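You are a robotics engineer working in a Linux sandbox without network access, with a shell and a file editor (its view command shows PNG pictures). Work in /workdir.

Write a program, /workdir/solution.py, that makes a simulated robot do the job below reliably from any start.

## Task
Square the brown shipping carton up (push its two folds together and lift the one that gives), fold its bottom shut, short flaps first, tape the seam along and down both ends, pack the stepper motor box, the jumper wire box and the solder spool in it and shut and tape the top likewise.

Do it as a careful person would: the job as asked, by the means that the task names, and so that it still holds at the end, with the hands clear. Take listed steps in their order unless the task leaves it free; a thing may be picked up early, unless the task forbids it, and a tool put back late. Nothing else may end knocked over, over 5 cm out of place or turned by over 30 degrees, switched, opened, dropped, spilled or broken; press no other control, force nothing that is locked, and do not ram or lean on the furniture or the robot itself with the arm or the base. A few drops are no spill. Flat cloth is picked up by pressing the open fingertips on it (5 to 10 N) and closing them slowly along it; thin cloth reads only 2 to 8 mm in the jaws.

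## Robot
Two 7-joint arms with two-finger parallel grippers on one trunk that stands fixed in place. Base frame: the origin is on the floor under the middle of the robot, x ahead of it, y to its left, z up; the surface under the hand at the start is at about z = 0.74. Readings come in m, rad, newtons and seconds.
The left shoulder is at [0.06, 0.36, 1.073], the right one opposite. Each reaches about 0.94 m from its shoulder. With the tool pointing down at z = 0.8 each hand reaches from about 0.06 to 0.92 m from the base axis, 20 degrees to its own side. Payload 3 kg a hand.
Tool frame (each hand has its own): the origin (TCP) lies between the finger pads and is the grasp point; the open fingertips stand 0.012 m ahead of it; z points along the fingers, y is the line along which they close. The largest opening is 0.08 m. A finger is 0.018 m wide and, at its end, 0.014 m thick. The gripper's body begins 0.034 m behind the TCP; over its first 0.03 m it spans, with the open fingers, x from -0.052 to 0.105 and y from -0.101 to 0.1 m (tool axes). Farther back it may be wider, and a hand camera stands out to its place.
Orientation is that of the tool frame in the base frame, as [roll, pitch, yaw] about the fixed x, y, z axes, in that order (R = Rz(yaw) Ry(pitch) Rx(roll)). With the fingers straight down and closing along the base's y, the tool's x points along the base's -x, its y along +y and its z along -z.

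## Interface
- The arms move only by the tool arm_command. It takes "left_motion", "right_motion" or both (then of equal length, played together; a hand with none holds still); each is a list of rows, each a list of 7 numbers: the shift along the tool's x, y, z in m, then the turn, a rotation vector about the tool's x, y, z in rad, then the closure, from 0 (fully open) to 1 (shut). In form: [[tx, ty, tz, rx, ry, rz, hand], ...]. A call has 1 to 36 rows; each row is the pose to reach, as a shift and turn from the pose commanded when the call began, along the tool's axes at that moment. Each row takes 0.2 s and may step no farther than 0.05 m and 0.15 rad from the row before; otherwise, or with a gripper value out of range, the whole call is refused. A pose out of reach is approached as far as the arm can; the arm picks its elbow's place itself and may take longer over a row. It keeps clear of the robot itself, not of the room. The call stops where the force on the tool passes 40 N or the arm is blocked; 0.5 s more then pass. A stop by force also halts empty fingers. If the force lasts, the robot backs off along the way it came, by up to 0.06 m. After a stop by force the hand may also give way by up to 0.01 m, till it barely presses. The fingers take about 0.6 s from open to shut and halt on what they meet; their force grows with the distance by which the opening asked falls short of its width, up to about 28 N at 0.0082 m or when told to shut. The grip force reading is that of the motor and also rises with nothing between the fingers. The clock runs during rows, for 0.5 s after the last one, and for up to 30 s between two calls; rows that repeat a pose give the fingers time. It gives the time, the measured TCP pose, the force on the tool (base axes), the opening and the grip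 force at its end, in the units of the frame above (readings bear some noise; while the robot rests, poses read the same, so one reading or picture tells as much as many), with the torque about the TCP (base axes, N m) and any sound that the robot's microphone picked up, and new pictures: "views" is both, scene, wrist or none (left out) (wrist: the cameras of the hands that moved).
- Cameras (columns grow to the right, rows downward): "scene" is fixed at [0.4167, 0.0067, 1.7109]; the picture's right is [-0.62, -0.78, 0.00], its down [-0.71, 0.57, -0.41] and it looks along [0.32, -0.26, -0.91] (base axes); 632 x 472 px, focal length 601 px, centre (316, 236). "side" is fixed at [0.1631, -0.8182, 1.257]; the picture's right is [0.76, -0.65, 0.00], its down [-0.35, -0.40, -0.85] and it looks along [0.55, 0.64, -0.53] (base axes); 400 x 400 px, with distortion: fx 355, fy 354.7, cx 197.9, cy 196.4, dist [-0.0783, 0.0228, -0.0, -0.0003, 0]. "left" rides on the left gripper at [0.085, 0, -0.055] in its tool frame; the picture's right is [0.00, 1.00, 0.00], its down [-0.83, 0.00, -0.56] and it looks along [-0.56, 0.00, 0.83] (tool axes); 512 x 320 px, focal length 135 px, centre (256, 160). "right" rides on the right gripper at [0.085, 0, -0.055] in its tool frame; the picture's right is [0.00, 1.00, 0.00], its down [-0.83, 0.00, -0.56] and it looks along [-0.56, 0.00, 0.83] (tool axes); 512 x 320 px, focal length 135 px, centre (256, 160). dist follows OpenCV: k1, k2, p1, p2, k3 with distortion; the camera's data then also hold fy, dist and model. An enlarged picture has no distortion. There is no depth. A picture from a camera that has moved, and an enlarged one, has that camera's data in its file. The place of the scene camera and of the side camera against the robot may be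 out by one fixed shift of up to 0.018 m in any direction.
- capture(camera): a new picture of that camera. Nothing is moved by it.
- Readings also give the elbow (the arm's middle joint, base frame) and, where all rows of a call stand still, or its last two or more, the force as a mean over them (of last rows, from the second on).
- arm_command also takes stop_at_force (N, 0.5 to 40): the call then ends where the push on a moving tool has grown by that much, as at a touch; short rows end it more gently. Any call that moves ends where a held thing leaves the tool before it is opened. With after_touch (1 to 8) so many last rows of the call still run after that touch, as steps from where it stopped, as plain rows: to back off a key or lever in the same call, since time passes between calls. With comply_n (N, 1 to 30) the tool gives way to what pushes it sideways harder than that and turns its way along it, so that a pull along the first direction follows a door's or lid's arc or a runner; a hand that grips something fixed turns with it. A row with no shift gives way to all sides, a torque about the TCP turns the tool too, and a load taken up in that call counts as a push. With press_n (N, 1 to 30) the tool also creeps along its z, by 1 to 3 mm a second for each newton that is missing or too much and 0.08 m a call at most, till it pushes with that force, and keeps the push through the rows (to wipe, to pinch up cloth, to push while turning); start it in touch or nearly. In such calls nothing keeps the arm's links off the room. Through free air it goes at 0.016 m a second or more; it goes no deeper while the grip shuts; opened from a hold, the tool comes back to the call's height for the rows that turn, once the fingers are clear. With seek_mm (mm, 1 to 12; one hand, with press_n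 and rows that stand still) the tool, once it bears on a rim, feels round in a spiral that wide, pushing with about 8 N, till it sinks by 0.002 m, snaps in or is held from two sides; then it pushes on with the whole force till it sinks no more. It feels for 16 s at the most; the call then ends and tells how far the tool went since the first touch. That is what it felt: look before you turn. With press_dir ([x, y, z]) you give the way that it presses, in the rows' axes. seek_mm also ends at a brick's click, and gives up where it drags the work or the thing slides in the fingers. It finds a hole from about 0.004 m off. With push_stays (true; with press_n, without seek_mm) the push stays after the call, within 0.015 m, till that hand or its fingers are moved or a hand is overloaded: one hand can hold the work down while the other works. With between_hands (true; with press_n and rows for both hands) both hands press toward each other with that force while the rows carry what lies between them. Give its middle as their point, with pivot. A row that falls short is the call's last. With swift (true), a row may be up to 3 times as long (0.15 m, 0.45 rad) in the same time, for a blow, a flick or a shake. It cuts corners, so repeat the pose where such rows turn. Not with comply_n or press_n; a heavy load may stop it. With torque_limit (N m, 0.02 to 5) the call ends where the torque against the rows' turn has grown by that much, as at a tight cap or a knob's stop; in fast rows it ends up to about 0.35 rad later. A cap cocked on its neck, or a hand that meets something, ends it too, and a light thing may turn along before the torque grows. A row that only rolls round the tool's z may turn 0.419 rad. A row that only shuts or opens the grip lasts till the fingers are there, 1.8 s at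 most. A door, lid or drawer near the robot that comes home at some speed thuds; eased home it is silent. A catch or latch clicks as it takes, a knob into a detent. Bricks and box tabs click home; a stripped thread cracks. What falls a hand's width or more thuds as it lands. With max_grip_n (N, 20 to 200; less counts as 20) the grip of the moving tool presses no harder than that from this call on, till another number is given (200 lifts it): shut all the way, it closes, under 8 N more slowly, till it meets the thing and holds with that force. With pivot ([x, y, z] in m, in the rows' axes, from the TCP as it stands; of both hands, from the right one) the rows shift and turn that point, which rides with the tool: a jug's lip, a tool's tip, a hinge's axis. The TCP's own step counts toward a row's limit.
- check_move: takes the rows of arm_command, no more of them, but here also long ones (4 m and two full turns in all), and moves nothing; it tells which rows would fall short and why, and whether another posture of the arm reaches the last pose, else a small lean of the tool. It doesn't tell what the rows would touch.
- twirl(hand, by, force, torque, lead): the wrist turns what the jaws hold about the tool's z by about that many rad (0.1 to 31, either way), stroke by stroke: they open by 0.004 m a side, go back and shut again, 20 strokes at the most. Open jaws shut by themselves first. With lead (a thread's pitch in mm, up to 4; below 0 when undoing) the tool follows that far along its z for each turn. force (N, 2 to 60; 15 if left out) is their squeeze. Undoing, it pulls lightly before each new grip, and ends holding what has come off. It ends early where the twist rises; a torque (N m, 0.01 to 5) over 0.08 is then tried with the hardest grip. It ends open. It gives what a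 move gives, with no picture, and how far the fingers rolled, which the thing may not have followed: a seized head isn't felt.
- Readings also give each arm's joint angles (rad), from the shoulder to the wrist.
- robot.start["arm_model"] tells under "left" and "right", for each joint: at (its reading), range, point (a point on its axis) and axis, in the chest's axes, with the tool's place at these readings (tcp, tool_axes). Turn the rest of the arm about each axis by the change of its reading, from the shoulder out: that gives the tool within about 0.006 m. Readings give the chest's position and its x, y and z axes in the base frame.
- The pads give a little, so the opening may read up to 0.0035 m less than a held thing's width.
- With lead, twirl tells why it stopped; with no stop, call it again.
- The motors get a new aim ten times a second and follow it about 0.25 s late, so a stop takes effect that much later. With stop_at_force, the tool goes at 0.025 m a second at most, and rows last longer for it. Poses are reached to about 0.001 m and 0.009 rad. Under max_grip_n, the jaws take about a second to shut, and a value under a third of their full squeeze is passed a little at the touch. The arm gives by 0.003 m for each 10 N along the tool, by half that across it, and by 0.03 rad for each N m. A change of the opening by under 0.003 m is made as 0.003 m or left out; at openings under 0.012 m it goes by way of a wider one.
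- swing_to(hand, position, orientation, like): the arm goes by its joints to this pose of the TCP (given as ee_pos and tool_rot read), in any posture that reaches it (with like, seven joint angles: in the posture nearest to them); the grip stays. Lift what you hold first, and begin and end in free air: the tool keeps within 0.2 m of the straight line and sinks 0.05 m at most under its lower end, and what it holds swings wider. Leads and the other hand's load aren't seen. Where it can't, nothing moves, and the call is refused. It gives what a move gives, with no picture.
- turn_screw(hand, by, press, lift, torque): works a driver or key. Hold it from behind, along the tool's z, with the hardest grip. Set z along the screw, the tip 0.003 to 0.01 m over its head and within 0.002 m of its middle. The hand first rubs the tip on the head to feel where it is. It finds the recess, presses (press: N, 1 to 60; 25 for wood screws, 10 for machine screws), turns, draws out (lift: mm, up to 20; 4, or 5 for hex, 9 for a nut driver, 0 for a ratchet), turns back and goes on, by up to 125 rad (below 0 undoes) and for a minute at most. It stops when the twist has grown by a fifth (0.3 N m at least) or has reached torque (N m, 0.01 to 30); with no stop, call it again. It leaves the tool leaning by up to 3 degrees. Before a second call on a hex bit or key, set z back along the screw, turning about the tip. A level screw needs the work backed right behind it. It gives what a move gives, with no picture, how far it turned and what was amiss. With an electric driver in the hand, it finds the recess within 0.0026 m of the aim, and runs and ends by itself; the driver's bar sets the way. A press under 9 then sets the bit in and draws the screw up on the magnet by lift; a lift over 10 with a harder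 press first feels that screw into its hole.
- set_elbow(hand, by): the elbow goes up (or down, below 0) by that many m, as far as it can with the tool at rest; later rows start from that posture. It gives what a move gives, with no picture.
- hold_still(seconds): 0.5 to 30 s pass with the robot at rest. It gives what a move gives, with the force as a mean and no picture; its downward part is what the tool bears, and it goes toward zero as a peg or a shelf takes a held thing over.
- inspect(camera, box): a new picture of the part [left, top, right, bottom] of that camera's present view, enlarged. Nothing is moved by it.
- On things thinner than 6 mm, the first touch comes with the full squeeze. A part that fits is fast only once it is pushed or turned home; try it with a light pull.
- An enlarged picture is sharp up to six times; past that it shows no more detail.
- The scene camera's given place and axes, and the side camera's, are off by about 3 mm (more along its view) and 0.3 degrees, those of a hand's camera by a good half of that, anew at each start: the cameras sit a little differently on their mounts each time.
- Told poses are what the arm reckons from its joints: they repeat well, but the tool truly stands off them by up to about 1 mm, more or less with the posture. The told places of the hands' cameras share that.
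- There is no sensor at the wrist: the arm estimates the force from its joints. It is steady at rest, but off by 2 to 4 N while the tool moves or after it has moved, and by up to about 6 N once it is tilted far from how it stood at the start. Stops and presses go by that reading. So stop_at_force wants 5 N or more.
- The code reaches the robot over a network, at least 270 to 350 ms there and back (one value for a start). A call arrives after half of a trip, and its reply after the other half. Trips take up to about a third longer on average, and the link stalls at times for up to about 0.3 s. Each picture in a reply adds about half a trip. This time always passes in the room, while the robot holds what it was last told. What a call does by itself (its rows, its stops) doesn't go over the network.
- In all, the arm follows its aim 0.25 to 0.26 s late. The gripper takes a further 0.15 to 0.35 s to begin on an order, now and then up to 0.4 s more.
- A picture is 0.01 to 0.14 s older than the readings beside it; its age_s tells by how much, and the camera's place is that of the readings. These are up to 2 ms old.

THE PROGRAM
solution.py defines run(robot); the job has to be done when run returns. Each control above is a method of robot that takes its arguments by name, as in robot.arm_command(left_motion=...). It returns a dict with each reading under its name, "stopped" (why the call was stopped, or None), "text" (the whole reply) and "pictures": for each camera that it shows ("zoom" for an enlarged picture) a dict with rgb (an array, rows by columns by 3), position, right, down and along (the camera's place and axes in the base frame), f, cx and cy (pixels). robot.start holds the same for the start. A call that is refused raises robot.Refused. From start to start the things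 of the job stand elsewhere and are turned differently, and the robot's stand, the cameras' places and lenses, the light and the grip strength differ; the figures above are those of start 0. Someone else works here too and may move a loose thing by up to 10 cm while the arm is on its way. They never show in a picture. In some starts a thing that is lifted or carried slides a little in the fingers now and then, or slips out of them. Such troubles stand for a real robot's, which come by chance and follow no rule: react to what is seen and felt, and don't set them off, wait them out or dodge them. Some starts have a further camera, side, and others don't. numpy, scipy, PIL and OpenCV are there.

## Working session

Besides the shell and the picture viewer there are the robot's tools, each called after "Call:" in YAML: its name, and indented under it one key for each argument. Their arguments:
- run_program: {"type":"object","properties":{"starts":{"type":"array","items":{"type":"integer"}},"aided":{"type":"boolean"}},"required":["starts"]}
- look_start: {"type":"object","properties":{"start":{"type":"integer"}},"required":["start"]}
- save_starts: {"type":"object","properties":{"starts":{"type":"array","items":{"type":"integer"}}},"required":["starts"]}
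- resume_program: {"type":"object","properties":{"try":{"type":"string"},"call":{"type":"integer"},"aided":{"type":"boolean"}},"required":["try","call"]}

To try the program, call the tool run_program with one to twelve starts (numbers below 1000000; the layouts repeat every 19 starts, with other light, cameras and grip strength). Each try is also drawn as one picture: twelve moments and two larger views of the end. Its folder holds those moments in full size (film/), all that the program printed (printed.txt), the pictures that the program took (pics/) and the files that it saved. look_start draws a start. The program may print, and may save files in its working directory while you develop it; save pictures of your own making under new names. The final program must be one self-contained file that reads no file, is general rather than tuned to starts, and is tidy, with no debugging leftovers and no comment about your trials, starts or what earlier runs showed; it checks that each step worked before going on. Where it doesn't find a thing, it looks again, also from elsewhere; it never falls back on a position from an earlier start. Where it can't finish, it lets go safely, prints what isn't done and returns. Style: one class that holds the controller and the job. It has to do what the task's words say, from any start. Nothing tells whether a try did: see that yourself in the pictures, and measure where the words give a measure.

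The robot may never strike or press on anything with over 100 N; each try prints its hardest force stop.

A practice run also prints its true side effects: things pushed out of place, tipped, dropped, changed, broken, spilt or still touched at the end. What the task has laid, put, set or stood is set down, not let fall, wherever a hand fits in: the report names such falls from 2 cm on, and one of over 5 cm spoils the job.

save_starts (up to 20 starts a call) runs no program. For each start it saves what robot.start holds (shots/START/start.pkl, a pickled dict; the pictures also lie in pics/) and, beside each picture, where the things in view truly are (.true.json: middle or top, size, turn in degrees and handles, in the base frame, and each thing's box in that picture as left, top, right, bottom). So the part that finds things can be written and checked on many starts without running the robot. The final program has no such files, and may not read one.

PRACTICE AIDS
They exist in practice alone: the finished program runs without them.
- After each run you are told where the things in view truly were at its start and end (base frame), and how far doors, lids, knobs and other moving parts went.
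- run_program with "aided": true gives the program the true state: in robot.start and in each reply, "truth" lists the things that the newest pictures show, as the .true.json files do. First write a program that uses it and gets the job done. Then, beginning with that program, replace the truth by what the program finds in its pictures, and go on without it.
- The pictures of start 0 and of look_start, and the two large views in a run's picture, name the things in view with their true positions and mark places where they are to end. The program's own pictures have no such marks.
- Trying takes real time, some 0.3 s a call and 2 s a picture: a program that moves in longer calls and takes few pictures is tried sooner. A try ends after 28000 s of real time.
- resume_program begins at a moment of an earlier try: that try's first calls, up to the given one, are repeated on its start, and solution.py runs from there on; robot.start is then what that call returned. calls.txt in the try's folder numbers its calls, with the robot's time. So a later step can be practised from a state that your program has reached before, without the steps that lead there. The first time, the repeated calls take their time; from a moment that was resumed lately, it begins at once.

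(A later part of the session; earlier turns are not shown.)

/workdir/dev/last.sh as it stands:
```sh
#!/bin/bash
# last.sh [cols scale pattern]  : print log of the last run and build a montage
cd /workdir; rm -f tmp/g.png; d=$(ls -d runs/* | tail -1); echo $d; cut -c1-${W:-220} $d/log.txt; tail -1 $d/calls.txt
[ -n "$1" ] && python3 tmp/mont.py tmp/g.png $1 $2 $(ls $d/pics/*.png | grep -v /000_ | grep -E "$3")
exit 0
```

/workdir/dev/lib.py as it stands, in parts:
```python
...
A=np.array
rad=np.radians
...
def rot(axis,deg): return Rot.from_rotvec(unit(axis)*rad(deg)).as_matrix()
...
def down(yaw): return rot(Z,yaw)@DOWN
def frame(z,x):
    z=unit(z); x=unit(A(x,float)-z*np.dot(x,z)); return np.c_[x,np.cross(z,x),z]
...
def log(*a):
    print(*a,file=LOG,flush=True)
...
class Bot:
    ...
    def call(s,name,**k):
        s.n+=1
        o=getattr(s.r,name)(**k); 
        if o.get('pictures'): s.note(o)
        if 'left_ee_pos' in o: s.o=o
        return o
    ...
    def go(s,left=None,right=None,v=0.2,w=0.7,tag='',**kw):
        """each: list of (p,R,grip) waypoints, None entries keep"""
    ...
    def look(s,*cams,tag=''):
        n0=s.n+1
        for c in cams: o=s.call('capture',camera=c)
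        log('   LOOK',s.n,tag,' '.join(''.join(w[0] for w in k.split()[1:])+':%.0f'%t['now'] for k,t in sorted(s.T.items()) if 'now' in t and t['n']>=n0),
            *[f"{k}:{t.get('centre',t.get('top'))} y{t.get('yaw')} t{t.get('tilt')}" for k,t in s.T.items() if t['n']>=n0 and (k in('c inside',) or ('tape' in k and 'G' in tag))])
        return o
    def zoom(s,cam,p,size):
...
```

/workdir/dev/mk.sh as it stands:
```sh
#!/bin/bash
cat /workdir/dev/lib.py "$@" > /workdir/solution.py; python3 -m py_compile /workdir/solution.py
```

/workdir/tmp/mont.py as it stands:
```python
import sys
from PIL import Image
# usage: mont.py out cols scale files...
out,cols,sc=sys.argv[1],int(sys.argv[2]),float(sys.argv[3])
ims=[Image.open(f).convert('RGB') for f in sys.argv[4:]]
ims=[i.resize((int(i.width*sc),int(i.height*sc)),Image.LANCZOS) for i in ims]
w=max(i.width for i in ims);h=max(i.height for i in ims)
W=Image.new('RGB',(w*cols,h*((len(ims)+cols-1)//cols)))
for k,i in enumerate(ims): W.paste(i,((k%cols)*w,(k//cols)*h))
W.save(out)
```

```bash
cd /workdir; dev/last.sh 5 0.8 'side'
```

```text
runs/010_start2
#2 t6 clamp l p[0.5702 0.0348 0.7549] e[ 0.9  1.5 -0.1] er0.3 F[-1.2, 6.1, 0.9] gap0.056 g0.1
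#2 t6 clamp r p[ 0.5467 -0.3518  0.7551] e[ 0.1 -1.8  0.1] er0.2 F[1.8, -4.8, 0.6] gap0.056 g0.2
#3 t8 moved l p[0.5005 0.0086 0.7543] e[ 0.5  1.6 -0.7] er0.3 F[0.4, 5.8, 0.1] gap0.056 g0.1
#3 t8 moved r p[ 0.5005 -0.3789  0.7548] e[ 0.5 -1.9 -0.2] er0.3 F[2.0, -5.4, -0.2] gap0.056 g0.3
#4 t9 a2 l p[0.5014 0.009  0.754 ] e[ 1.4 11.7 -1. ] er1.2 F[-2.5, 29.1, 4.9] gap0.056 g0.1
#4 t9 a2 r p[ 0.5005 -0.3779  0.7553] e[  0.5 -10.6   0.1] er0.5 F[2.0, -29.2, -1.0] gap0.056 g0.0
#5 t12 a11 l p[0.5016 0.0091 0.7538] e[ 1.6 11.8 -1.2] er1.1 F[0.3, 28.5, 3.3] gap0.056 g0.5
#5 t12 a11 r p[ 0.5006 -0.3752  0.7799] e[  0.6 -10.1   1.3] er0.7 F[2.1, -27.7, 1.2] gap0.056 g0.5
#6 t18 a60 l p[0.5001 0.014  0.7564] e[ 0.1  0.7 -1.1] er0.4 F[-0.9, 3.6, -1.1] gap0.056 g0.1
#6 t18 a60 r p[ 0.5001 -0.3067  0.8732] e[ 0.1 -1.   1.1] er0.1 F[1.4, -4.2, 3.0] gap0.056 g0.4
   LOOK 7  bbf:0 btf:0 bw:118 fbf:0 ftf:0 lbf:0 ltf:0 lw:62 rbf:-0 rtf:-0 rw:62 c inside:[0.456, -0.111, 0.822] y-90.0 tNone
#8 t22 a90 l p[0.5002 0.0334 0.7567] e[ 0.2  0.7 -0.8] er0.3 F[-1.7, 4.4, -2.2] gap0.056 g0.1
#8 t22 a90 r p[ 0.5003 -0.2323  0.888 ] e[ 0.3 -0.7  1. ] er0.1 F[3.3, -5.1, 4.2] gap0.056 g0.0
   LOOK 9  bbf:0 btf:0 bw:89 fbf:0 ftf:0 lbf:0 ltf:0 lw:91 rbf:-0 rtf:-0 rw:91 c inside:[0.456, -0.112, 0.82] y-90.0 tNone
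#10 t25 a114 l p[0.4997 0.0668 0.7567] e[-0.3 -0.2 -0.8] er0.3 F[-0.9, 2.2, -1.0] gap0.056 g0.0
#10 t25 a114 r p[ 0.4999 -0.1782  0.8776] e[-0.1 -0.6  0.8] er0.2 F[2.0, -2.1, 1.1] gap0.056 g0.0
   LOOK 11  bbf:0 btf:0 bw:66 fbf:0 ftf:0 lbf:0 ltf:0 lw:114 rbf:0 rtf:0 rw:114 c inside:[0.455, -0.107, 0.823] y-90.0 tNone
#12 t27 a129 l p[0.4998 0.1209 0.7572] e[-0.2 -0.9 -0.3] er0.3 F[-0.9, -1.3, -0.5] gap0.056 g0.1
#12 t27 a129 r p[ 0.5008 -0.1471  0.8615] e[0.8 0.7 2. ] er0.1 F[1.2, -1.3, 5.9] gap0.056 g0.0
   LOOK 13  bbf:0 btf:0 bw:86 fbf:0 ftf:0 lbf:0 ltf:0 lw:94 rbf:0 rtf:0 rw:94 c inside:[0.456, -0.032, 0.818] y-90.0 tNone
#14 t34 a51 l p[0.5005 0.0136 0.7575] e[ 0.5 -0.1  0. ] er0.2 F[-0.9, -0.3, 0.4] gap0.056 g0.1
#14 t34 a51 r p[ 0.4996 -0.3256  0.8607] e[-0.4 -0.3 -0.4] er0.1 F[1.2, 0.5, 0.4] gap0.056 g0.1
   LOOK 15 REST bbf:0 btf:0 bw:124 fbf:0 ftf:0 lbf:0 ltf:0 lw:56 rbf:0 rtf:0 rw:56 c inside:[0.456, -0.114, 0.818] y-90.0 tNone
#16 t40 a114 l p[0.4992 0.0673 0.7567] e[-0.8  0.3 -0.8] er0.6 F[0.0, 3.1, -0.8] gap0.056 g0.1
#16 t40 a114 r p[ 0.5002 -0.1775  0.8774] e[0.2 0.1 0.6] er0.2 F[1.1, -4.1, 2.0] gap0.056 g0.0
#17 t43 a141 l p[0.4995 0.1747 0.7576] e[-0.5 -0.   0.1] er0.2 F[-1.2, -0.9, -0.4] gap0.056 g0.1
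#17 t43 a141 r p[ 0.5015 -0.1266  0.8465] e[1.5 1.3 6.1] er0.5 F[0.0, 0.3, 16.6] gap0.056 g0.0
   LOOK 18  bbf:0 btf:0 bw:74 fbf:0 ftf:0 lbf:0 ltf:1 lw:106 rbf:0 rtf:0 rw:106 c inside:[0.455, -0.028, 0.818] y-90.0 tNone
#19 t50 a51 l p[0.4999 0.0133 0.7574] e[-0.1 -0.4 -0.1] er0.2 F[-0.5, 0.0, -0.6] gap0.056 g0.0
#19 t50 a51 r p[ 0.4998 -0.3257  0.8613] e[-0.2 -0.4  0.2] er0.1 F[1.3, 0.6, 1.2] gap0.056 g0.1
   LOOK 20 REST bbf:0 btf:0 bw:120 fbf:0 ftf:0 lbf:0 ltf:1 lw:60 rbf:0 rtf:0 rw:60 c inside:[0.455, -0.115, 0.818] y-90.0 tNone
#21 t56 a114 l p[0.4995 0.0676 0.7567] e[-0.5  0.6 -0.8] er0.5 F[-1.2, 1.7, -0.7] gap0.056 g0.0
#21 t56 a114 r p[ 0.4997 -0.1775  0.8774] e[-0.3  0.1  0.6] er0.1 F[2.6, -0.8, 0.8] gap0.056 g0.0
#22 t60 a153 l p[0.5003 0.2479 0.7573] e[ 0.3 -0.3 -0.2] er0.2 F[-0.1, -1.0, 0.5] gap0.056 g0.1
#22 t60 a153 r p[ 0.4998 -0.1123  0.8175] e[-0.2  0.  -0.1] er0.2 F[2.7, -0.8, 1.5] gap0.056 g0.1
   LOOK 23  bbf:0 btf:0 bw:53 fbf:0 ftf:0 lbf:0 ltf:1 lw:127 rbf:0 rtf:0 rw:127 c inside:[0.454, -0.034, 0.818] y-90.0 tNone
#24 t68 a51 l p[0.4996 0.0136 0.7572] e[-0.4 -0.1 -0.3] er0.2 F[-0.6, 0.8, -0.7] gap0.056 g0.1
#24 t68 a51 r p[ 0.5002 -0.3131  0.8689] e[ 0.2 -0.3  0.1] er0.2 F[1.1, 1.2, 0.2] gap0.056 g0.1
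#25 t70 a51 l p[0.4997 0.0136 0.7571] e[-0.3 -0.1 -0.4] er0.2 F[-0.6, 0.9, -0.9] gap0.056 g0.0
#25 t70 a51 r p[ 0.4998 -0.3253  0.8609] e[-0.2  0.  -0.2] er0.2 F[2.1, 0.0, 0.6] gap0.056 g0.1
   LOOK 26 REST bbf:0 btf:0 bw:108 fbf:0 ftf:0 lbf:0 ltf:1 lw:72 rbf:0 rtf:0 rw:72 c inside:[0.454, -0.14, 0.818] y-90.0 tNone
#27 t75 a114 l p[0.5    0.0667 0.7573] e[ 0.  -0.3 -0.2] er0.4 F[-2.4, 0.3, -1.5] gap0.056 g0.0
#27 t75 a114 r p[ 0.5005 -0.1781  0.8772] e[ 0.5 -0.5  0.4] er0.2 F[1.7, -1.8, 2.0] gap0.056 g0.0
27 75.4 s arm_command
```

View /workdir/tmp/g.png

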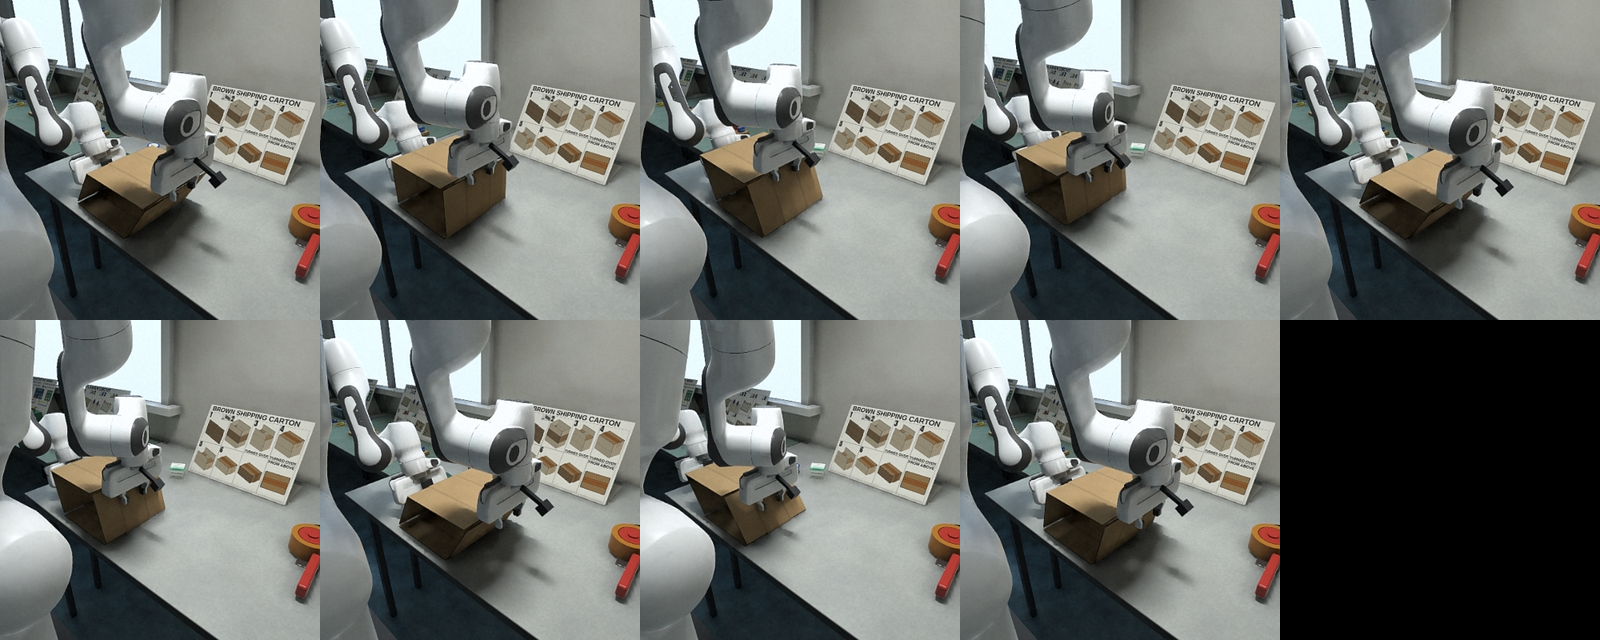

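```bash
cd /workdir; cat > dev/e3.py <<'E'
def run(robot):
    b=Bot(robot)
    u=Y; w=np.cross(Z,u); B=A([.5,0,.74]); a=B-0.37*u; C=B-0.22*u; z=Z*0.015
    RL,RR=frame(-Z,u),frame(-Z,-u)
    b.cmd['left']=(B+u*0.007+z,RL); b.cmd['right']=(a-u*0.007+z,RR)
    def at(ang,F):
        t=rad(ang); d=F/2400
        tilt=22*np.clip((ang-20)/25,0,1); e=B+u*(0.018-d)+Z*0.003
        back=max(0,0.019-0.068/np.tan(t))+max(0,ang-112)*0.0012
        L=(e+rot(w,tilt)@(-0.009*u+0.012*Z)+u*back,rot(w,tilt)@RL)
        depth=0.005+0.012*np.clip((ang-30)/50,0,1)
        lean=rot(w,35*np.clip((ang-55)/50,0,1))
        c=C+u*(-0.15*np.cos(t)-0.003*np.sin(t)+d)+Z*(0.003+0.153*np.sin(t))
        return L,(c+lean@(-0.009*u+(0.012-depth)*Z),lean@RR)
    def sweep(angs,F=lambda a:0,**k):
        P=[at(x,F(x)) for x in angs]
        b.go(left=[p[0] for p in P],right=[p[1] for p in P],**k)
    sweep([2],lambda a:28,v=0.02)
    sweep(range(3,12),lambda a:28,v=0.04)
    sweep(range(12,61,2),lambda a:max(2,28*(12/a)**1.6),v=0.05)
    sweep(range(60,115,3),v=0.08,tag='114'); b.look('side')
    for m in (141,147,153):
        sweep(range(114,m+1,3),v=0.08,tag=f'{m}'); b.look('side')
        sweep(range(m,68,-3),v=0.08); b.look('side',tag='REST')
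        if b.T['c left wall']['now']>85: break
        sweep(range(69,115,3),v=0.08)
    b.go(left=(b.cmd['left'][0]+u*0.05+Z*0.05,),right=(b.cmd['right'][0]-u*0.03+Z*0.03,RR))
    b.look('side',tag='free')
    c=A(b.T['c left wall']['centre'])-u*0.1115
    def hands(c,Q,half,tl,tr):
        out=[]
        for s,t in((1,tl),(-1,tr)):
            R=frame(-s*Y,-Z)@rot(Y,t)
            out.append((c+Q@(s*Y*(half+0.009*abs(np.sin(rad(t))))-R@A([0,0,.012])),Q@R))
        return out
    def both(P,**k): b.go(left=[p[0] for p in P],right=[p[1] for p in P],**k)
    I=np.eye(3)
    both([hands(c+Z*0.02,I,0.16,35,35),hands(c,I,0.125,35,35)],tag='pre+')
    both([hands(c,I,0.11,35,35)],v=0.02,tag='sq+'); b.look('side')
    both([hands(c+Z*0.08,I,0.11,35,35)],v=0.08)
    c2=A([.55,-.1,.74+.155])
    both([hands((c+Z*0.08)*(1-s)+c2*s,rot(Y,90*s),0.11,35-35*s,35-35*s) for s in np.linspace(0,1,19)],tag='flip+'); b.look('side')
    both([hands(c2,rot(Z,50*s)@rot(Y,90),0.11,30*s,-15*s) for s in np.linspace(0,1,13)],tag='yaw+'); b.look('side')
    Q=rot(Z,50)@rot(Y,90); c2[2]=.74+.126
    both([hands(c2,Q,0.11,30,-15)],v=0.03,tag='set')
    both([hands(c2,Q,0.15,30,-15)],v=0.05); b.look('side')
    both([hands(c2+Z*.1,Q,0.18,30,-15)])
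    b.go(left=(A([.4,.25,1.05]),down(0)),right=(A([.5,-.5,1.05]),down(0)),tag='+')
    b.look('side','scene')
    for k,t in b.T.items():
        if k.startswith('c ') : log(k,t.get('centre'),t.get('pivot'),t.get('axis'),t.get('now'),t['n'])
    b.zoom('scene',c2,0.35)
E
dev/mk.sh dev/e3.py
```

```text
(no output)
```

Call:
resume_program:
  try: "010_start2"
  call: 3
  aided: true

```text
start 2: the program ran to its end; ended at 63 s after 28 calls; force stops 0; side effects: none; picture: runs/011_start2/film.png
truly, at the start (base frame, m): brown shipping carton middle [0.562, -0.084, 0.742], turned -93.0 degrees; stepper motor box middle [0.848, -0.01, 0.764], turned 120.0 degrees; brown shipping carton inside top [0.518, -0.081, 0.818], turned -93.0 degrees; jumper wire box middle [0.636, 0.107, 0.755], turned 81.0 degrees; solder spool middle [0.813, 0.095, 0.755], turned 72.0 degrees; brown shipping carton back wall middle [0.553, -0.233, 0.751], turned to 178.0 degrees (shut 90.0, open 0.0); brown shipping carton right wall middle [0.551, -0.269, 0.744], turned to 2.0 degrees (shut 90.0, open 0.0); brown shipping carton back top flap middle [0.642, -0.238, 0.751], turned to 0.0 degrees (shut 90.0, open 0.0); brown shipping carton back bottom flap middle [0.465, -0.228, 0.751], turned to 0.0 degrees (shut 90.0, open 0.0); brown shipping carton right bottom flap middle [0.467, -0.264, 0.744], turned to -0.0 degrees (shut 90.0, open 0.0); purple resistor block middle [0.712, 0.418, 0.765], turned -90.0 degrees; brown shipping carton front top flap middle [0.651, -0.089, 0.742], turned to 0.0 degrees (shut 90.0, open 0.0); brown shipping carton left wall middle [0.564, -0.049, 0.748], turned to 2.0 degrees (shut 90.0, open 0.0); brown shipping carton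 front bottom flap middle [0.473, -0.079, 0.742], turned to 0.0 degrees (shut 90.0, open 0.0); brown shipping carton left top flap middle [0.649, -0.053, 0.748], turned to 0.0 degrees (shut 90.0, open 0.0); blue resistor block middle [0.782, 0.418, 0.765], turned -90.0 degrees
truly, at the end (base frame, m): brown shipping carton middle [0.334, -0.093, 0.742], turned -59.0 degrees; stepper motor box middle [0.848, -0.01, 0.764], turned 120.0 degrees; brown shipping carton inside top [0.296, -0.116, 0.818], turned -59.0 degrees; jumper wire box middle [0.636, 0.107, 0.755], turned 81.0 degrees; solder spool middle [0.813, 0.095, 0.755], turned 72.0 degrees; brown shipping carton left top flap middle [0.373, 0.006, 0.803], turned to 0.6 degrees (shut 90.0, open 0.0); red tape gun middle [0.693, -0.579, 0.769], turned 2.0 degrees; brown shipping carton right bottom flap middle [0.344, -0.272, 0.801], turned to 0.0 degrees (shut 90.0, open 0.0); brown shipping carton right wall middle [0.417, -0.228, 0.801], turned to 51.3 degrees (shut 90.0, open 0.0); brown shipping carton back bottom flap middle [0.307, -0.219, 0.863], turned to 0.0 degrees (shut 90.0, open 0.0); brown shipping carton left wall middle [0.301, -0.038, 0.803], turned to 51.3 degrees (shut 90.0, open 0.0); brown shipping carton back wall middle [0.383, -0.173, 0.863], turned to 128.7 degrees (shut 90.0, open 0.0); brown shipping carton right top flap middle [0.489, -0.184, 0.801], turned to 0.0 degrees (shut 90.0, open 0.0); brown shipping carton back top flap middle [0.459, -0.127, 0.862], turned to 1.0 degrees (shut 90.0, open 0.0); brown shipping carton front top flap middle [0.41, -0.047, 0.742], turned to 0.2 degrees (shut 90.0, open 0.0); brown shipping carton left bottom flap middle [0.228, -0.082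, 0.803], turned to 0.1 degrees (shut 90.0, open 0.0)
truly, parts that move: brown shipping carton back wall turns from 90 (shut) to 0 (open) degrees: 178 at the start, 45 to 178 on the way, 128.7 at the end; brown shipping carton right wall turns from 90 (shut) to 0 (open) degrees: 2 at the start, 2 to 135 on the way, 51.3 at the end; brown shipping carton back top flap turns from 90 (shut) to 0 (open) degrees: 0 at the start, 0 to 1.8 on the way, 1 at the end; brown shipping carton back bottom flap turns from 90 (shut) to 0 (open) degrees: 0 at the start, 0 to 0 on the way, 0 at the end; brown shipping carton right bottom flap turns from 90 (shut) to 0 (open) degrees: -0 at the start, -0 to -0 on the way, 0 at the end; brown shipping carton front top flap turns from 90 (shut) to 0 (open) degrees: 0 at the start, 0 to 0.2 on the way, 0.2 at the end; brown shipping carton left wall turns from 90 (shut) to 0 (open) degrees: 2 at the start, 2 to 135 on the way, 51.3 at the end; brown shipping carton front bottom flap turns from 90 (shut) to 0 (open) degrees: 0 at the start, 0 to 0.2 on the way, 0 at the end
```

```bash
cd /workdir; dev/last.sh 5 0.7 'side'
```

```text
runs/011_start2
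#4 t23 114 l p[0.4992 0.0652 0.7566] e[-0.8 -0.6 -0.9] er0.2 F[0.0, 0.6, -2.0] gap0.056 g0.0
#4 t23 114 r p[ 0.4998 -0.1723  0.8846] e[-0.2 -0.3  0.8] er0.4 F[3.9, -0.7, 3.6] gap0.056 g0.1
   LOOK 5  bbf:0 btf:0 bw:64 fbf:0 ftf:0 lbf:0 ltf:0 lw:116 rbf:-0 rtf:0 rw:116 c inside:[0.455, -0.114, 0.822] y-90.0 tNone
#6 t26 141 l p[0.4998 0.1507 0.7577] e[-0.2 -1.2  0.2] er0.2 F[-0.2, -0.8, -0.4] gap0.056 g0.1
#6 t26 141 r p[ 0.5014 -0.1161  0.8452] e[ 1.4 -0.5  4.8] er0.3 F[4.2, -6.6, 14.3] gap0.056 g0.1
   LOOK 7  bbf:0 btf:0 bw:45 fbf:0 ftf:0 lbf:0 ltf:0 lw:135 rbf:-0 rtf:0 rw:135 c inside:[0.456, -0.087, 0.818] y-90.0 tNone
   LOOK 9 REST bbf:0 btf:0 bw:58 fbf:0 ftf:0 lbf:0 ltf:0 lw:122 rbf:-0 rtf:0 rw:122 c inside:[0.458, -0.246, 0.818] y-90.0 tNone
   LOOK 11 free bbf:0 btf:0 bw:95 fbf:0 ftf:0 lbf:0 ltf:0 lw:85 rbf:-0 rtf:0 rw:85 c inside:[0.457, -0.238, 0.818] y-90.0 tNone
#12 t37 pre+ l p[ 0.502  -0.1031  0.8255] e[ 0.   0.4 -0.4] er0.3 F[-1.9, 0.1, -0.6] gap0.056 g0.0 M[-0.38, -0.05, 0.15] q[-0.35  1.2   1.02  2.15 -0.31 -0.1  -1.16]
#12 t37 pre+ r p[ 0.5015 -0.3833  0.8257] e[-0.5  0.2 -0.2] er0.2 F[1.1, -0.4, -0.4] gap0.056 g0.3 M[0.18, 0.02, 0.17] q[-0.37  0.41  0.02  2.32  1.    1.14 -2.72]
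#13 t39 sq+ l p[ 0.5016 -0.1186  0.8255] e[-0.4 -0.1 -0.4] er0.3 F[-2.1, -0.8, -0.6] gap0.056 g0.1 M[-0.33, -0.14, 0.11] q[-0.31  1.21  1.01  2.12 -0.3  -0.1  -1.14]
#13 t39 sq+ r p[ 0.5021 -0.3688  0.8263] e[ 0.1 -0.3  0.4] er0.1 F[-0.7, -0.1, 0.4] gap0.056 g0.1 M[0.19, -0.32, -0.04] q[-0.35  0.4   0.04  2.34  1.03  1.12 -2.71]
   LOOK 14  bbf:0 btf:0 bw:148 fbf:0 ftf:0 lbf:0 ltf:0 lw:32 rbf:-0 c inside:[0.462, -0.173, 0.835] y-90.0 tNone
#16 t46 flip+ l p[0.5495 0.022  0.8953] e[-0.5  0.   0.3] er0.2 F[-1.7, -1.4, -0.8] gap0.056 g0.1 M[-0.3, -0.01, 0.17] q[-0.92  1.52  1.29  2.22  0.63  0.36 -0.79]
#16 t46 flip+ r p[ 0.5501 -0.2226  0.8947] e[ 0.1 -0.6 -0.3] er0.3 F[-0.1, -0.2, -0.1] gap0.056 g0.2 M[0.16, -0.38, 0.13] q[-0.28  0.56  0.13  2.19  1.39  1.57 -1.16]
   LOOK 17  bbf:0 btf:2 bw:139 fbf:0 ftf:0 lbf:0 ltf:0 lw:41 rbf:-0 rw:41 c inside:[0.347, -0.091, 0.853] y-75.0 tNone
#18 t50 yaw+ l p[ 0.4587 -0.0151  0.895 ] e[0.5 0.  0. ] er0.2 F[-1.2, 0.9, -1.0] gap0.056 g0.1 M[-0.39, -0.01, 0.01] q[-0.89  1.49  1.28  2.34  2.18  0.36 -2.3 ]
#18 t50 yaw+ r p[ 0.6424 -0.1818  0.8953] e[-0.5  0.2  0.3] er0.4 F[2.1, 0.1, 1.1] gap0.056 g0.0 M[0.08, -0.3, 0.23] q[-0.16  1.06  0.18  1.27  0.98  1.96 -0.81]
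   LOOK 19  bbf:0 btf:1 bw:133 fbf:0 ftf:0 lbf:0 ltf:0 lw:47 rbf:0 rtf:0 rw:47 c inside:[0.304, -0.11, 0.818] y-63.0 tNone
#20 t52 set l p[ 0.4584 -0.0152  0.8656] e[ 0.2 -0.1 -0.4] er0.0 F[-1.4, 0.3, -0.7] gap0.056 g0.1
#20 t52 set r p[ 0.6429 -0.1823  0.8657] e[-0.  -0.3 -0.3] er0.3 F[2.4, -1.1, -0.2] gap0.056 g0.0
   LOOK 22  bbf:0 btf:1 bw:129 fbf:0 ftf:0 lbf:0 ltf:1 lw:51 rbf:0 rtf:0 rw:51 c inside:[0.296, -0.116, 0.818] y-59.0 tNone
#24 t61 + l p[0.3999 0.2501 1.0497] e[-0.1  0.1 -0.3] er0.1 F[-1.3, -0.9, 0.3] gap0.056 g0.1 M[-0.11, -0.04, 0.04] q[-0.73 -0.96  0.92  2.63  0.74  1.32 -0.31]
#24 t61 + r p[ 0.4998 -0.5001  1.0503] e[-0.2 -0.1  0.3] er0.3 F[1.4, -0.1, 0.0] gap0.056 g0.1 M[0.08, 0.02, 0.04] q[-0.14 -0.24 -0.16  2.39 -0.04  0.98 -0.27]
   LOOK 26  bbf:0 btf:1 bw:129 ftf:0 lbf:0 ltf:1 lw:51 rbf:0 rtf:0 rw:51 c inside:[0.296, -0.116, 0.818] y-59.0 tNone
c inside None None None None 26
c left wall [0.301, -0.038, 0.803] [0.326, -0.079, 0.861] [-0.85, -0.52, 0.0] 51.3 26
c right wall [0.417, -0.228, 0.801] [0.392, -0.187, 0.743] [-0.85, -0.52, 0.0] 51.3 26
c back wall [0.383, -0.173, 0.863] [0.44, -0.267, 0.861] [-0.85, -0.52, 0.0] 128.7 26
c left bottom flap [0.228, -0.082, 0.803] [0.261, -0.062, 0.803] [0.33, -0.53, 0.78] 0.1 26
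c left top flap [0.373, 0.006, 0.803] [0.341, -0.013, 0.803] [-0.33, 0.53, -0.78] 0.6 26
c right bottom flap [0.344, -0.272, 0.801] [0.377, -0.252, 0.801] [-0.33, 0.53, -0.78] 0.0 26
c back bottom flap [0.307, -0.219, 0.863] [0.34, -0.199, 0.863] [0.52, -0.85, 0.0] 0.0 26
c back top flap [0.459, -0.127, 0.862] [0.426, -0.146, 0.863] [-0.52, 0.85, 0.0] 1.0 26
c front bottom flap [0.259, -0.139, 0.742] [0.291, -0.119, 0.742] [-0.52, 0.85, 0.0] 0.0 22
c front top flap [0.41, -0.047, 0.742] [0.378, -0.067, 0.742] [0.52, -0.85, 0.0] 0.2 26
c right top flap [0.489, -0.184, 0.801] [0.457, -0.204, 0.801] [0.33, -0.53, 0.78] 0.0 26
31 62.5 s inspect
```

View /workdir/tmp/g.png

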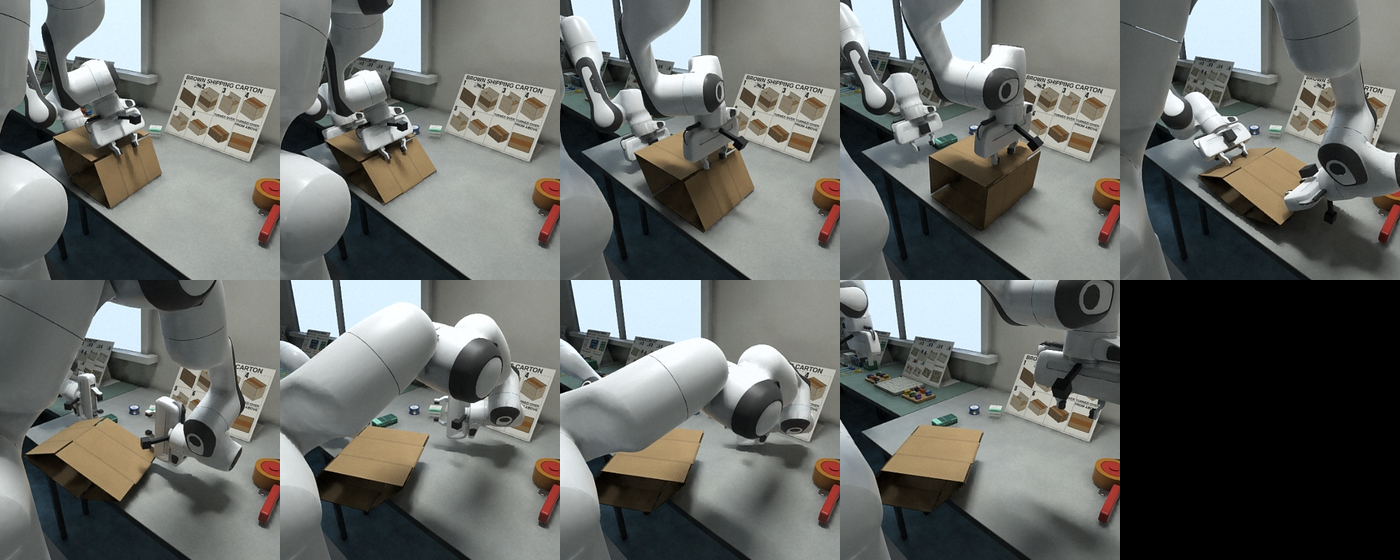

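```bash
cd /workdir
python3 - <<'E'
s=open('dev/e3.py').read()
i=s.index("    for m in (141"); j=s.index("    b.look('side',tag='free')")
s=s[:i]+"""    sweep(range(114,135,2),v=0.08,tag='134'); b.look('side')
    b.call('hold_still',seconds=3)
    b.go(right=[(at(x,0)[1][0]+Z*0.0006*(134-x),) for x in range(134,113,-3)],v=0.08); b.look('side')
    b.go(right=[(at(x,0)[1][0]+Z*0.0006*(134-x),) for x in range(113,85,-3)],v=0.08); b.look('side')
    b.go(right=(b.cmd['right'][0]-u*0.09+Z*0.02,RR))
"""+s[j:]
s=s.replace("    sweep(range(60,115,3),v=0.08,tag='114'); b.look('side')","    sweep(range(60,115,3),v=0.08)")
s=s.replace("tag='pre+'","").replace("tag='set'","").replace("tag='+'","").replace("+')","')")
s=s.replace("if k.startswith('c ') : log","if k.startswith('c ') and 'top' not in k: log")
open('dev/e3.py','w').write(s)
E
dev/mk.sh dev/e3.py
```

```text
(no output)
```

Call:
resume_program:
  try: "010_start2"
  call: 3
  aided: true

```text
start 2: the program ran to its end; ended at 67 s after 30 calls; force stops 0; side effects: none; picture: runs/012_start2/film.png
truly, at the start (base frame, m): brown shipping carton middle [0.562, -0.084, 0.742], turned -93.0 degrees; stepper motor box middle [0.848, -0.01, 0.764], turned 120.0 degrees; brown shipping carton inside top [0.518, -0.081, 0.818], turned -93.0 degrees; jumper wire box middle [0.636, 0.107, 0.755], turned 81.0 degrees; solder spool middle [0.813, 0.095, 0.755], turned 72.0 degrees; brown shipping carton back wall middle [0.553, -0.233, 0.751], turned to 178.0 degrees (shut 90.0, open 0.0); brown shipping carton right wall middle [0.551, -0.269, 0.744], turned to 2.0 degrees (shut 90.0, open 0.0); brown shipping carton back top flap middle [0.642, -0.238, 0.751], turned to 0.0 degrees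 (shut 90.0, open 0.0); brown shipping carton back bottom flap middle [0.465, -0.228, 0.751], turned to 0.0 degrees (shut 90.0, open 0.0); brown shipping carton right bottom flap middle [0.467, -0.264, 0.744], turned to -0.0 degrees (shut 90.0, open 0.0); purple resistor block middle [0.712, 0.418, 0.765], turned -90.0 degrees; brown shipping carton front top flap middle [0.651, -0.089, 0.742], turned to 0.0 degrees (shut 90.0, open 0.0); brown shipping carton left wall middle [0.564, -0.049, 0.748], turned to 2.0 degrees (shut 90.0, open 0.0); brown shipping carton front bottom flap middle [0.473, -0.079, 0.742], turned to 0.0 degrees (shut 90.0, open 0.0); brown shipping carton left top flap middle [0.649, -0.053, 0.748], turned to 0.0 degrees (shut 90.0, open 0.0); blue resistor block middle [0.782, 0.418, 0.765], turned -90.0 degrees
truly, at the end (base frame, m): brown shipping carton middle [0.464, -0.092, 0.742], turned -39.0 degrees; stepper motor box middle [0.848, -0.01, 0.764], turned 120.0 degrees; brown shipping carton inside top [0.436, -0.127, 0.819], turned -39.0 degrees; jumper wire box middle [0.636, 0.107, 0.755], turned 81.0 degrees; solder spool middle [0.813, 0.095, 0.755], turned 72.0 degrees; brown shipping carton back bottom flap middle [0.475, -0.216, 0.868], turned to 0.0 degrees (shut 90.0, open 0.0); brown shipping carton left top flap middle [0.466, 0.016, 0.805], turned to 1.5 degrees (shut 90.0, open 0.0); brown shipping carton right bottom flap middle [0.531, -0.256, 0.804], turned to -0.0 degrees (shut 90.0, open 0.0); red tape gun middle [0.693, -0.579, 0.769], turned 2.0 degrees; brown shipping carton left wall middle [0.411, -0.049, 0.806], turned to 54.5 degrees (shut 90.0, open 0.0); brown shipping carton back wall middle [0.532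, -0.147, 0.868], turned to 125.5 degrees (shut 90.0, open 0.0); brown shipping carton right wall middle [0.584, -0.19, 0.804], turned to 54.5 degrees (shut 90.0, open 0.0); brown shipping carton back top flap middle [0.588, -0.078, 0.868], turned to 0.1 degrees (shut 90.0, open 0.0); brown shipping carton front top flap middle [0.52, -0.023, 0.742], turned to -0.0 degrees (shut 90.0, open 0.0); brown shipping carton left bottom flap middle [0.358, -0.115, 0.806], turned to 0.0 degrees (shut 90.0, open 0.0)
truly, parts that move: brown shipping carton back wall turns from 90 (shut) to 0 (open) degrees: 178 at the start, 48.5 to 178 on the way, 125.5 at the end; brown shipping carton right wall turns from 90 (shut) to 0 (open) degrees: 2 at the start, 2 to 131.5 on the way, 54.5 at the end; brown shipping carton back top flap turns from 90 (shut) to 0 (open) degrees: 0 at the start, 0 to 0.1 on the way, 0.1 at the end; brown shipping carton back bottom flap turns from 90 (shut) to 0 (open) degrees: 0 at the start, 0 to 0 on the way, 0 at the end; brown shipping carton right bottom flap turns from 90 (shut) to 0 (open) degrees: -0 at the start, -0 to -0 on the way, -0 at the end; brown shipping carton front top flap turns from 90 (shut) to 0 (open) degrees: 0 at the start, -1.6 to 1.3 on the way, -0 at the end; brown shipping carton left wall turns from 90 (shut) to 0 (open) degrees: 2 at the start, 2 to 131.5 on the way, 54.5 at the end; brown shipping carton front bottom flap turns from 90 (shut) to 0 (open) degrees: 0 at the start, 0 to 0.3 on the way, 0.3 at the end
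```

```bash
cd /workdir; dev/last.sh 5 0.7 'side'
```

```text
runs/012_start2
#5 t26 134 l p[0.4998 0.1248 0.7574] e[-0.2 -0.4 -0.1] er0.2 F[-1.3, 0.1, -2.3] gap0.056 g0.0
#5 t26 134 r p[ 0.4997 -0.1285  0.8553] e[-0.3 -0.3  1.2] er0.3 F[3.1, -2.3, 2.8] gap0.056 g0.0
   LOOK 6  bbf:0 btf:0 bw:48 fbf:0 ftf:0 lbf:0 ltf:0 lw:132 rbf:0 rtf:-0 rw:132 c inside:[0.456, -0.097, 0.821] y-90.0 tNone
   LOOK 9  bbf:0 btf:0 bw:73 fbf:0 ftf:0 lbf:0 ltf:0 lw:107 rbf:0 rtf:-0 rw:107 c inside:[0.456, -0.09, 0.818] y-90.0 tNone
   LOOK 11  bbf:0 btf:0 bw:96 fbf:0 ftf:0 lbf:0 ltf:0 lw:84 rbf:0 rtf:-0 rw:84 c inside:[0.456, -0.09, 0.818] y-90.0 tNone
   LOOK 13 free bbf:0 btf:0 bw:96 fbf:0 ftf:0 lbf:0 ltf:0 lw:84 rbf:0 rtf:-0 rw:84 c inside:[0.456, -0.09, 0.818] y-90.0 tNone
#15 t43 sq l p[0.5005 0.0273 0.825 ] e[ 0.5 -0.2  0.1] er0.1 F[-1.8, 1.7, -0.2] gap0.056 g0.0
#15 t43 sq r p[ 0.5003 -0.224   0.8249] e[ 0.3 -1.5  0. ] er0.3 F[1.1, -2.8, -0.4] gap0.056 g0.0
   LOOK 16  bbf:0 btf:0 bw:109 fbf:0 ftf:0 lbf:0 ltf:0 lw:71 rbf:0 rtf:-0 rw:71 c inside:[0.456, -0.074, 0.831] y-90.0 tNone
#18 t50 flip l p[0.5516 0.0253 0.8982] e[1.6 3.3 3.2] er0.4 F[-1.3, 9.0, 9.7] gap0.0541 g0.0
#18 t50 flip r p[ 0.5506 -0.2292  0.8951] e[ 0.6 -7.2  0.1] er0.7 F[-1.5, -13.7, 0.9] gap0.0557 g0.0
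   LOOK 19  bbf:0 btf:0 bw:109 fbf:0 ftf:1 lbf:0 ltf:2 lw:71 rbf:-0 rtf:1 rw:71 c inside:[0.459, -0.062, 0.819] y-89.0 tNone
#20 t54 yaw l p[ 0.4567 -0.013   0.8953] e[-1.5  2.1  0.3] er0.7 F[-9.0, 8.3, 1.3] gap0.0554 g0.0
#20 t54 yaw r p[ 0.6459 -0.1875  0.8952] e[ 3.  -5.5  0.2] er0.7 F[10.1, -8.2, -0.1] gap0.056 g0.3
   LOOK 21  bbf:0 btf:0 bw:115 fbf:0 ftf:0 lbf:0 ltf:5 lw:65 rbf:-0 rtf:1 rw:65 c inside:[0.451, -0.139, 0.821] y-39.0 tNone
   LOOK 24  bbf:0 btf:0 bw:126 fbf:0 ftf:-0 lbf:0 ltf:2 lw:54 rbf:-0 rw:54 c inside:[0.436, -0.127, 0.819] y-39.0 tNone
   LOOK 28  bbf:0 btf:0 bw:126 ftf:-0 lbf:0 ltf:2 lw:54 rbf:-0 rw:54 c inside:[0.436, -0.127, 0.819] y-39.0 tNone
c inside None None None None 28
c left wall [0.411, -0.049, 0.806] [0.446, -0.078, 0.866] [-0.63, -0.78, 0.0] 54.5 28
c right wall [0.584, -0.19, 0.804] [0.549, -0.162, 0.744] [-0.63, -0.78, 0.0] 54.5 28
c back wall [0.532, -0.147, 0.868] [0.617, -0.217, 0.866] [-0.63, -0.78, 0.0] 125.5 28
c left bottom flap [0.358, -0.115, 0.806] [0.382, -0.085, 0.806] [0.45, -0.37, 0.81] 0.0 28
c right bottom flap [0.531, -0.256, 0.804] [0.555, -0.226, 0.804] [-0.45, 0.37, -0.81] -0.0 28
c back bottom flap [0.475, -0.216, 0.868] [0.5, -0.186, 0.868] [0.78, -0.63, 0.0] 0.0 28
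c front bottom flap [0.408, -0.161, 0.742] [0.432, -0.131, 0.742] [-0.78, 0.63, 0.0] 0.3 24
33 66.8 s inspect
```

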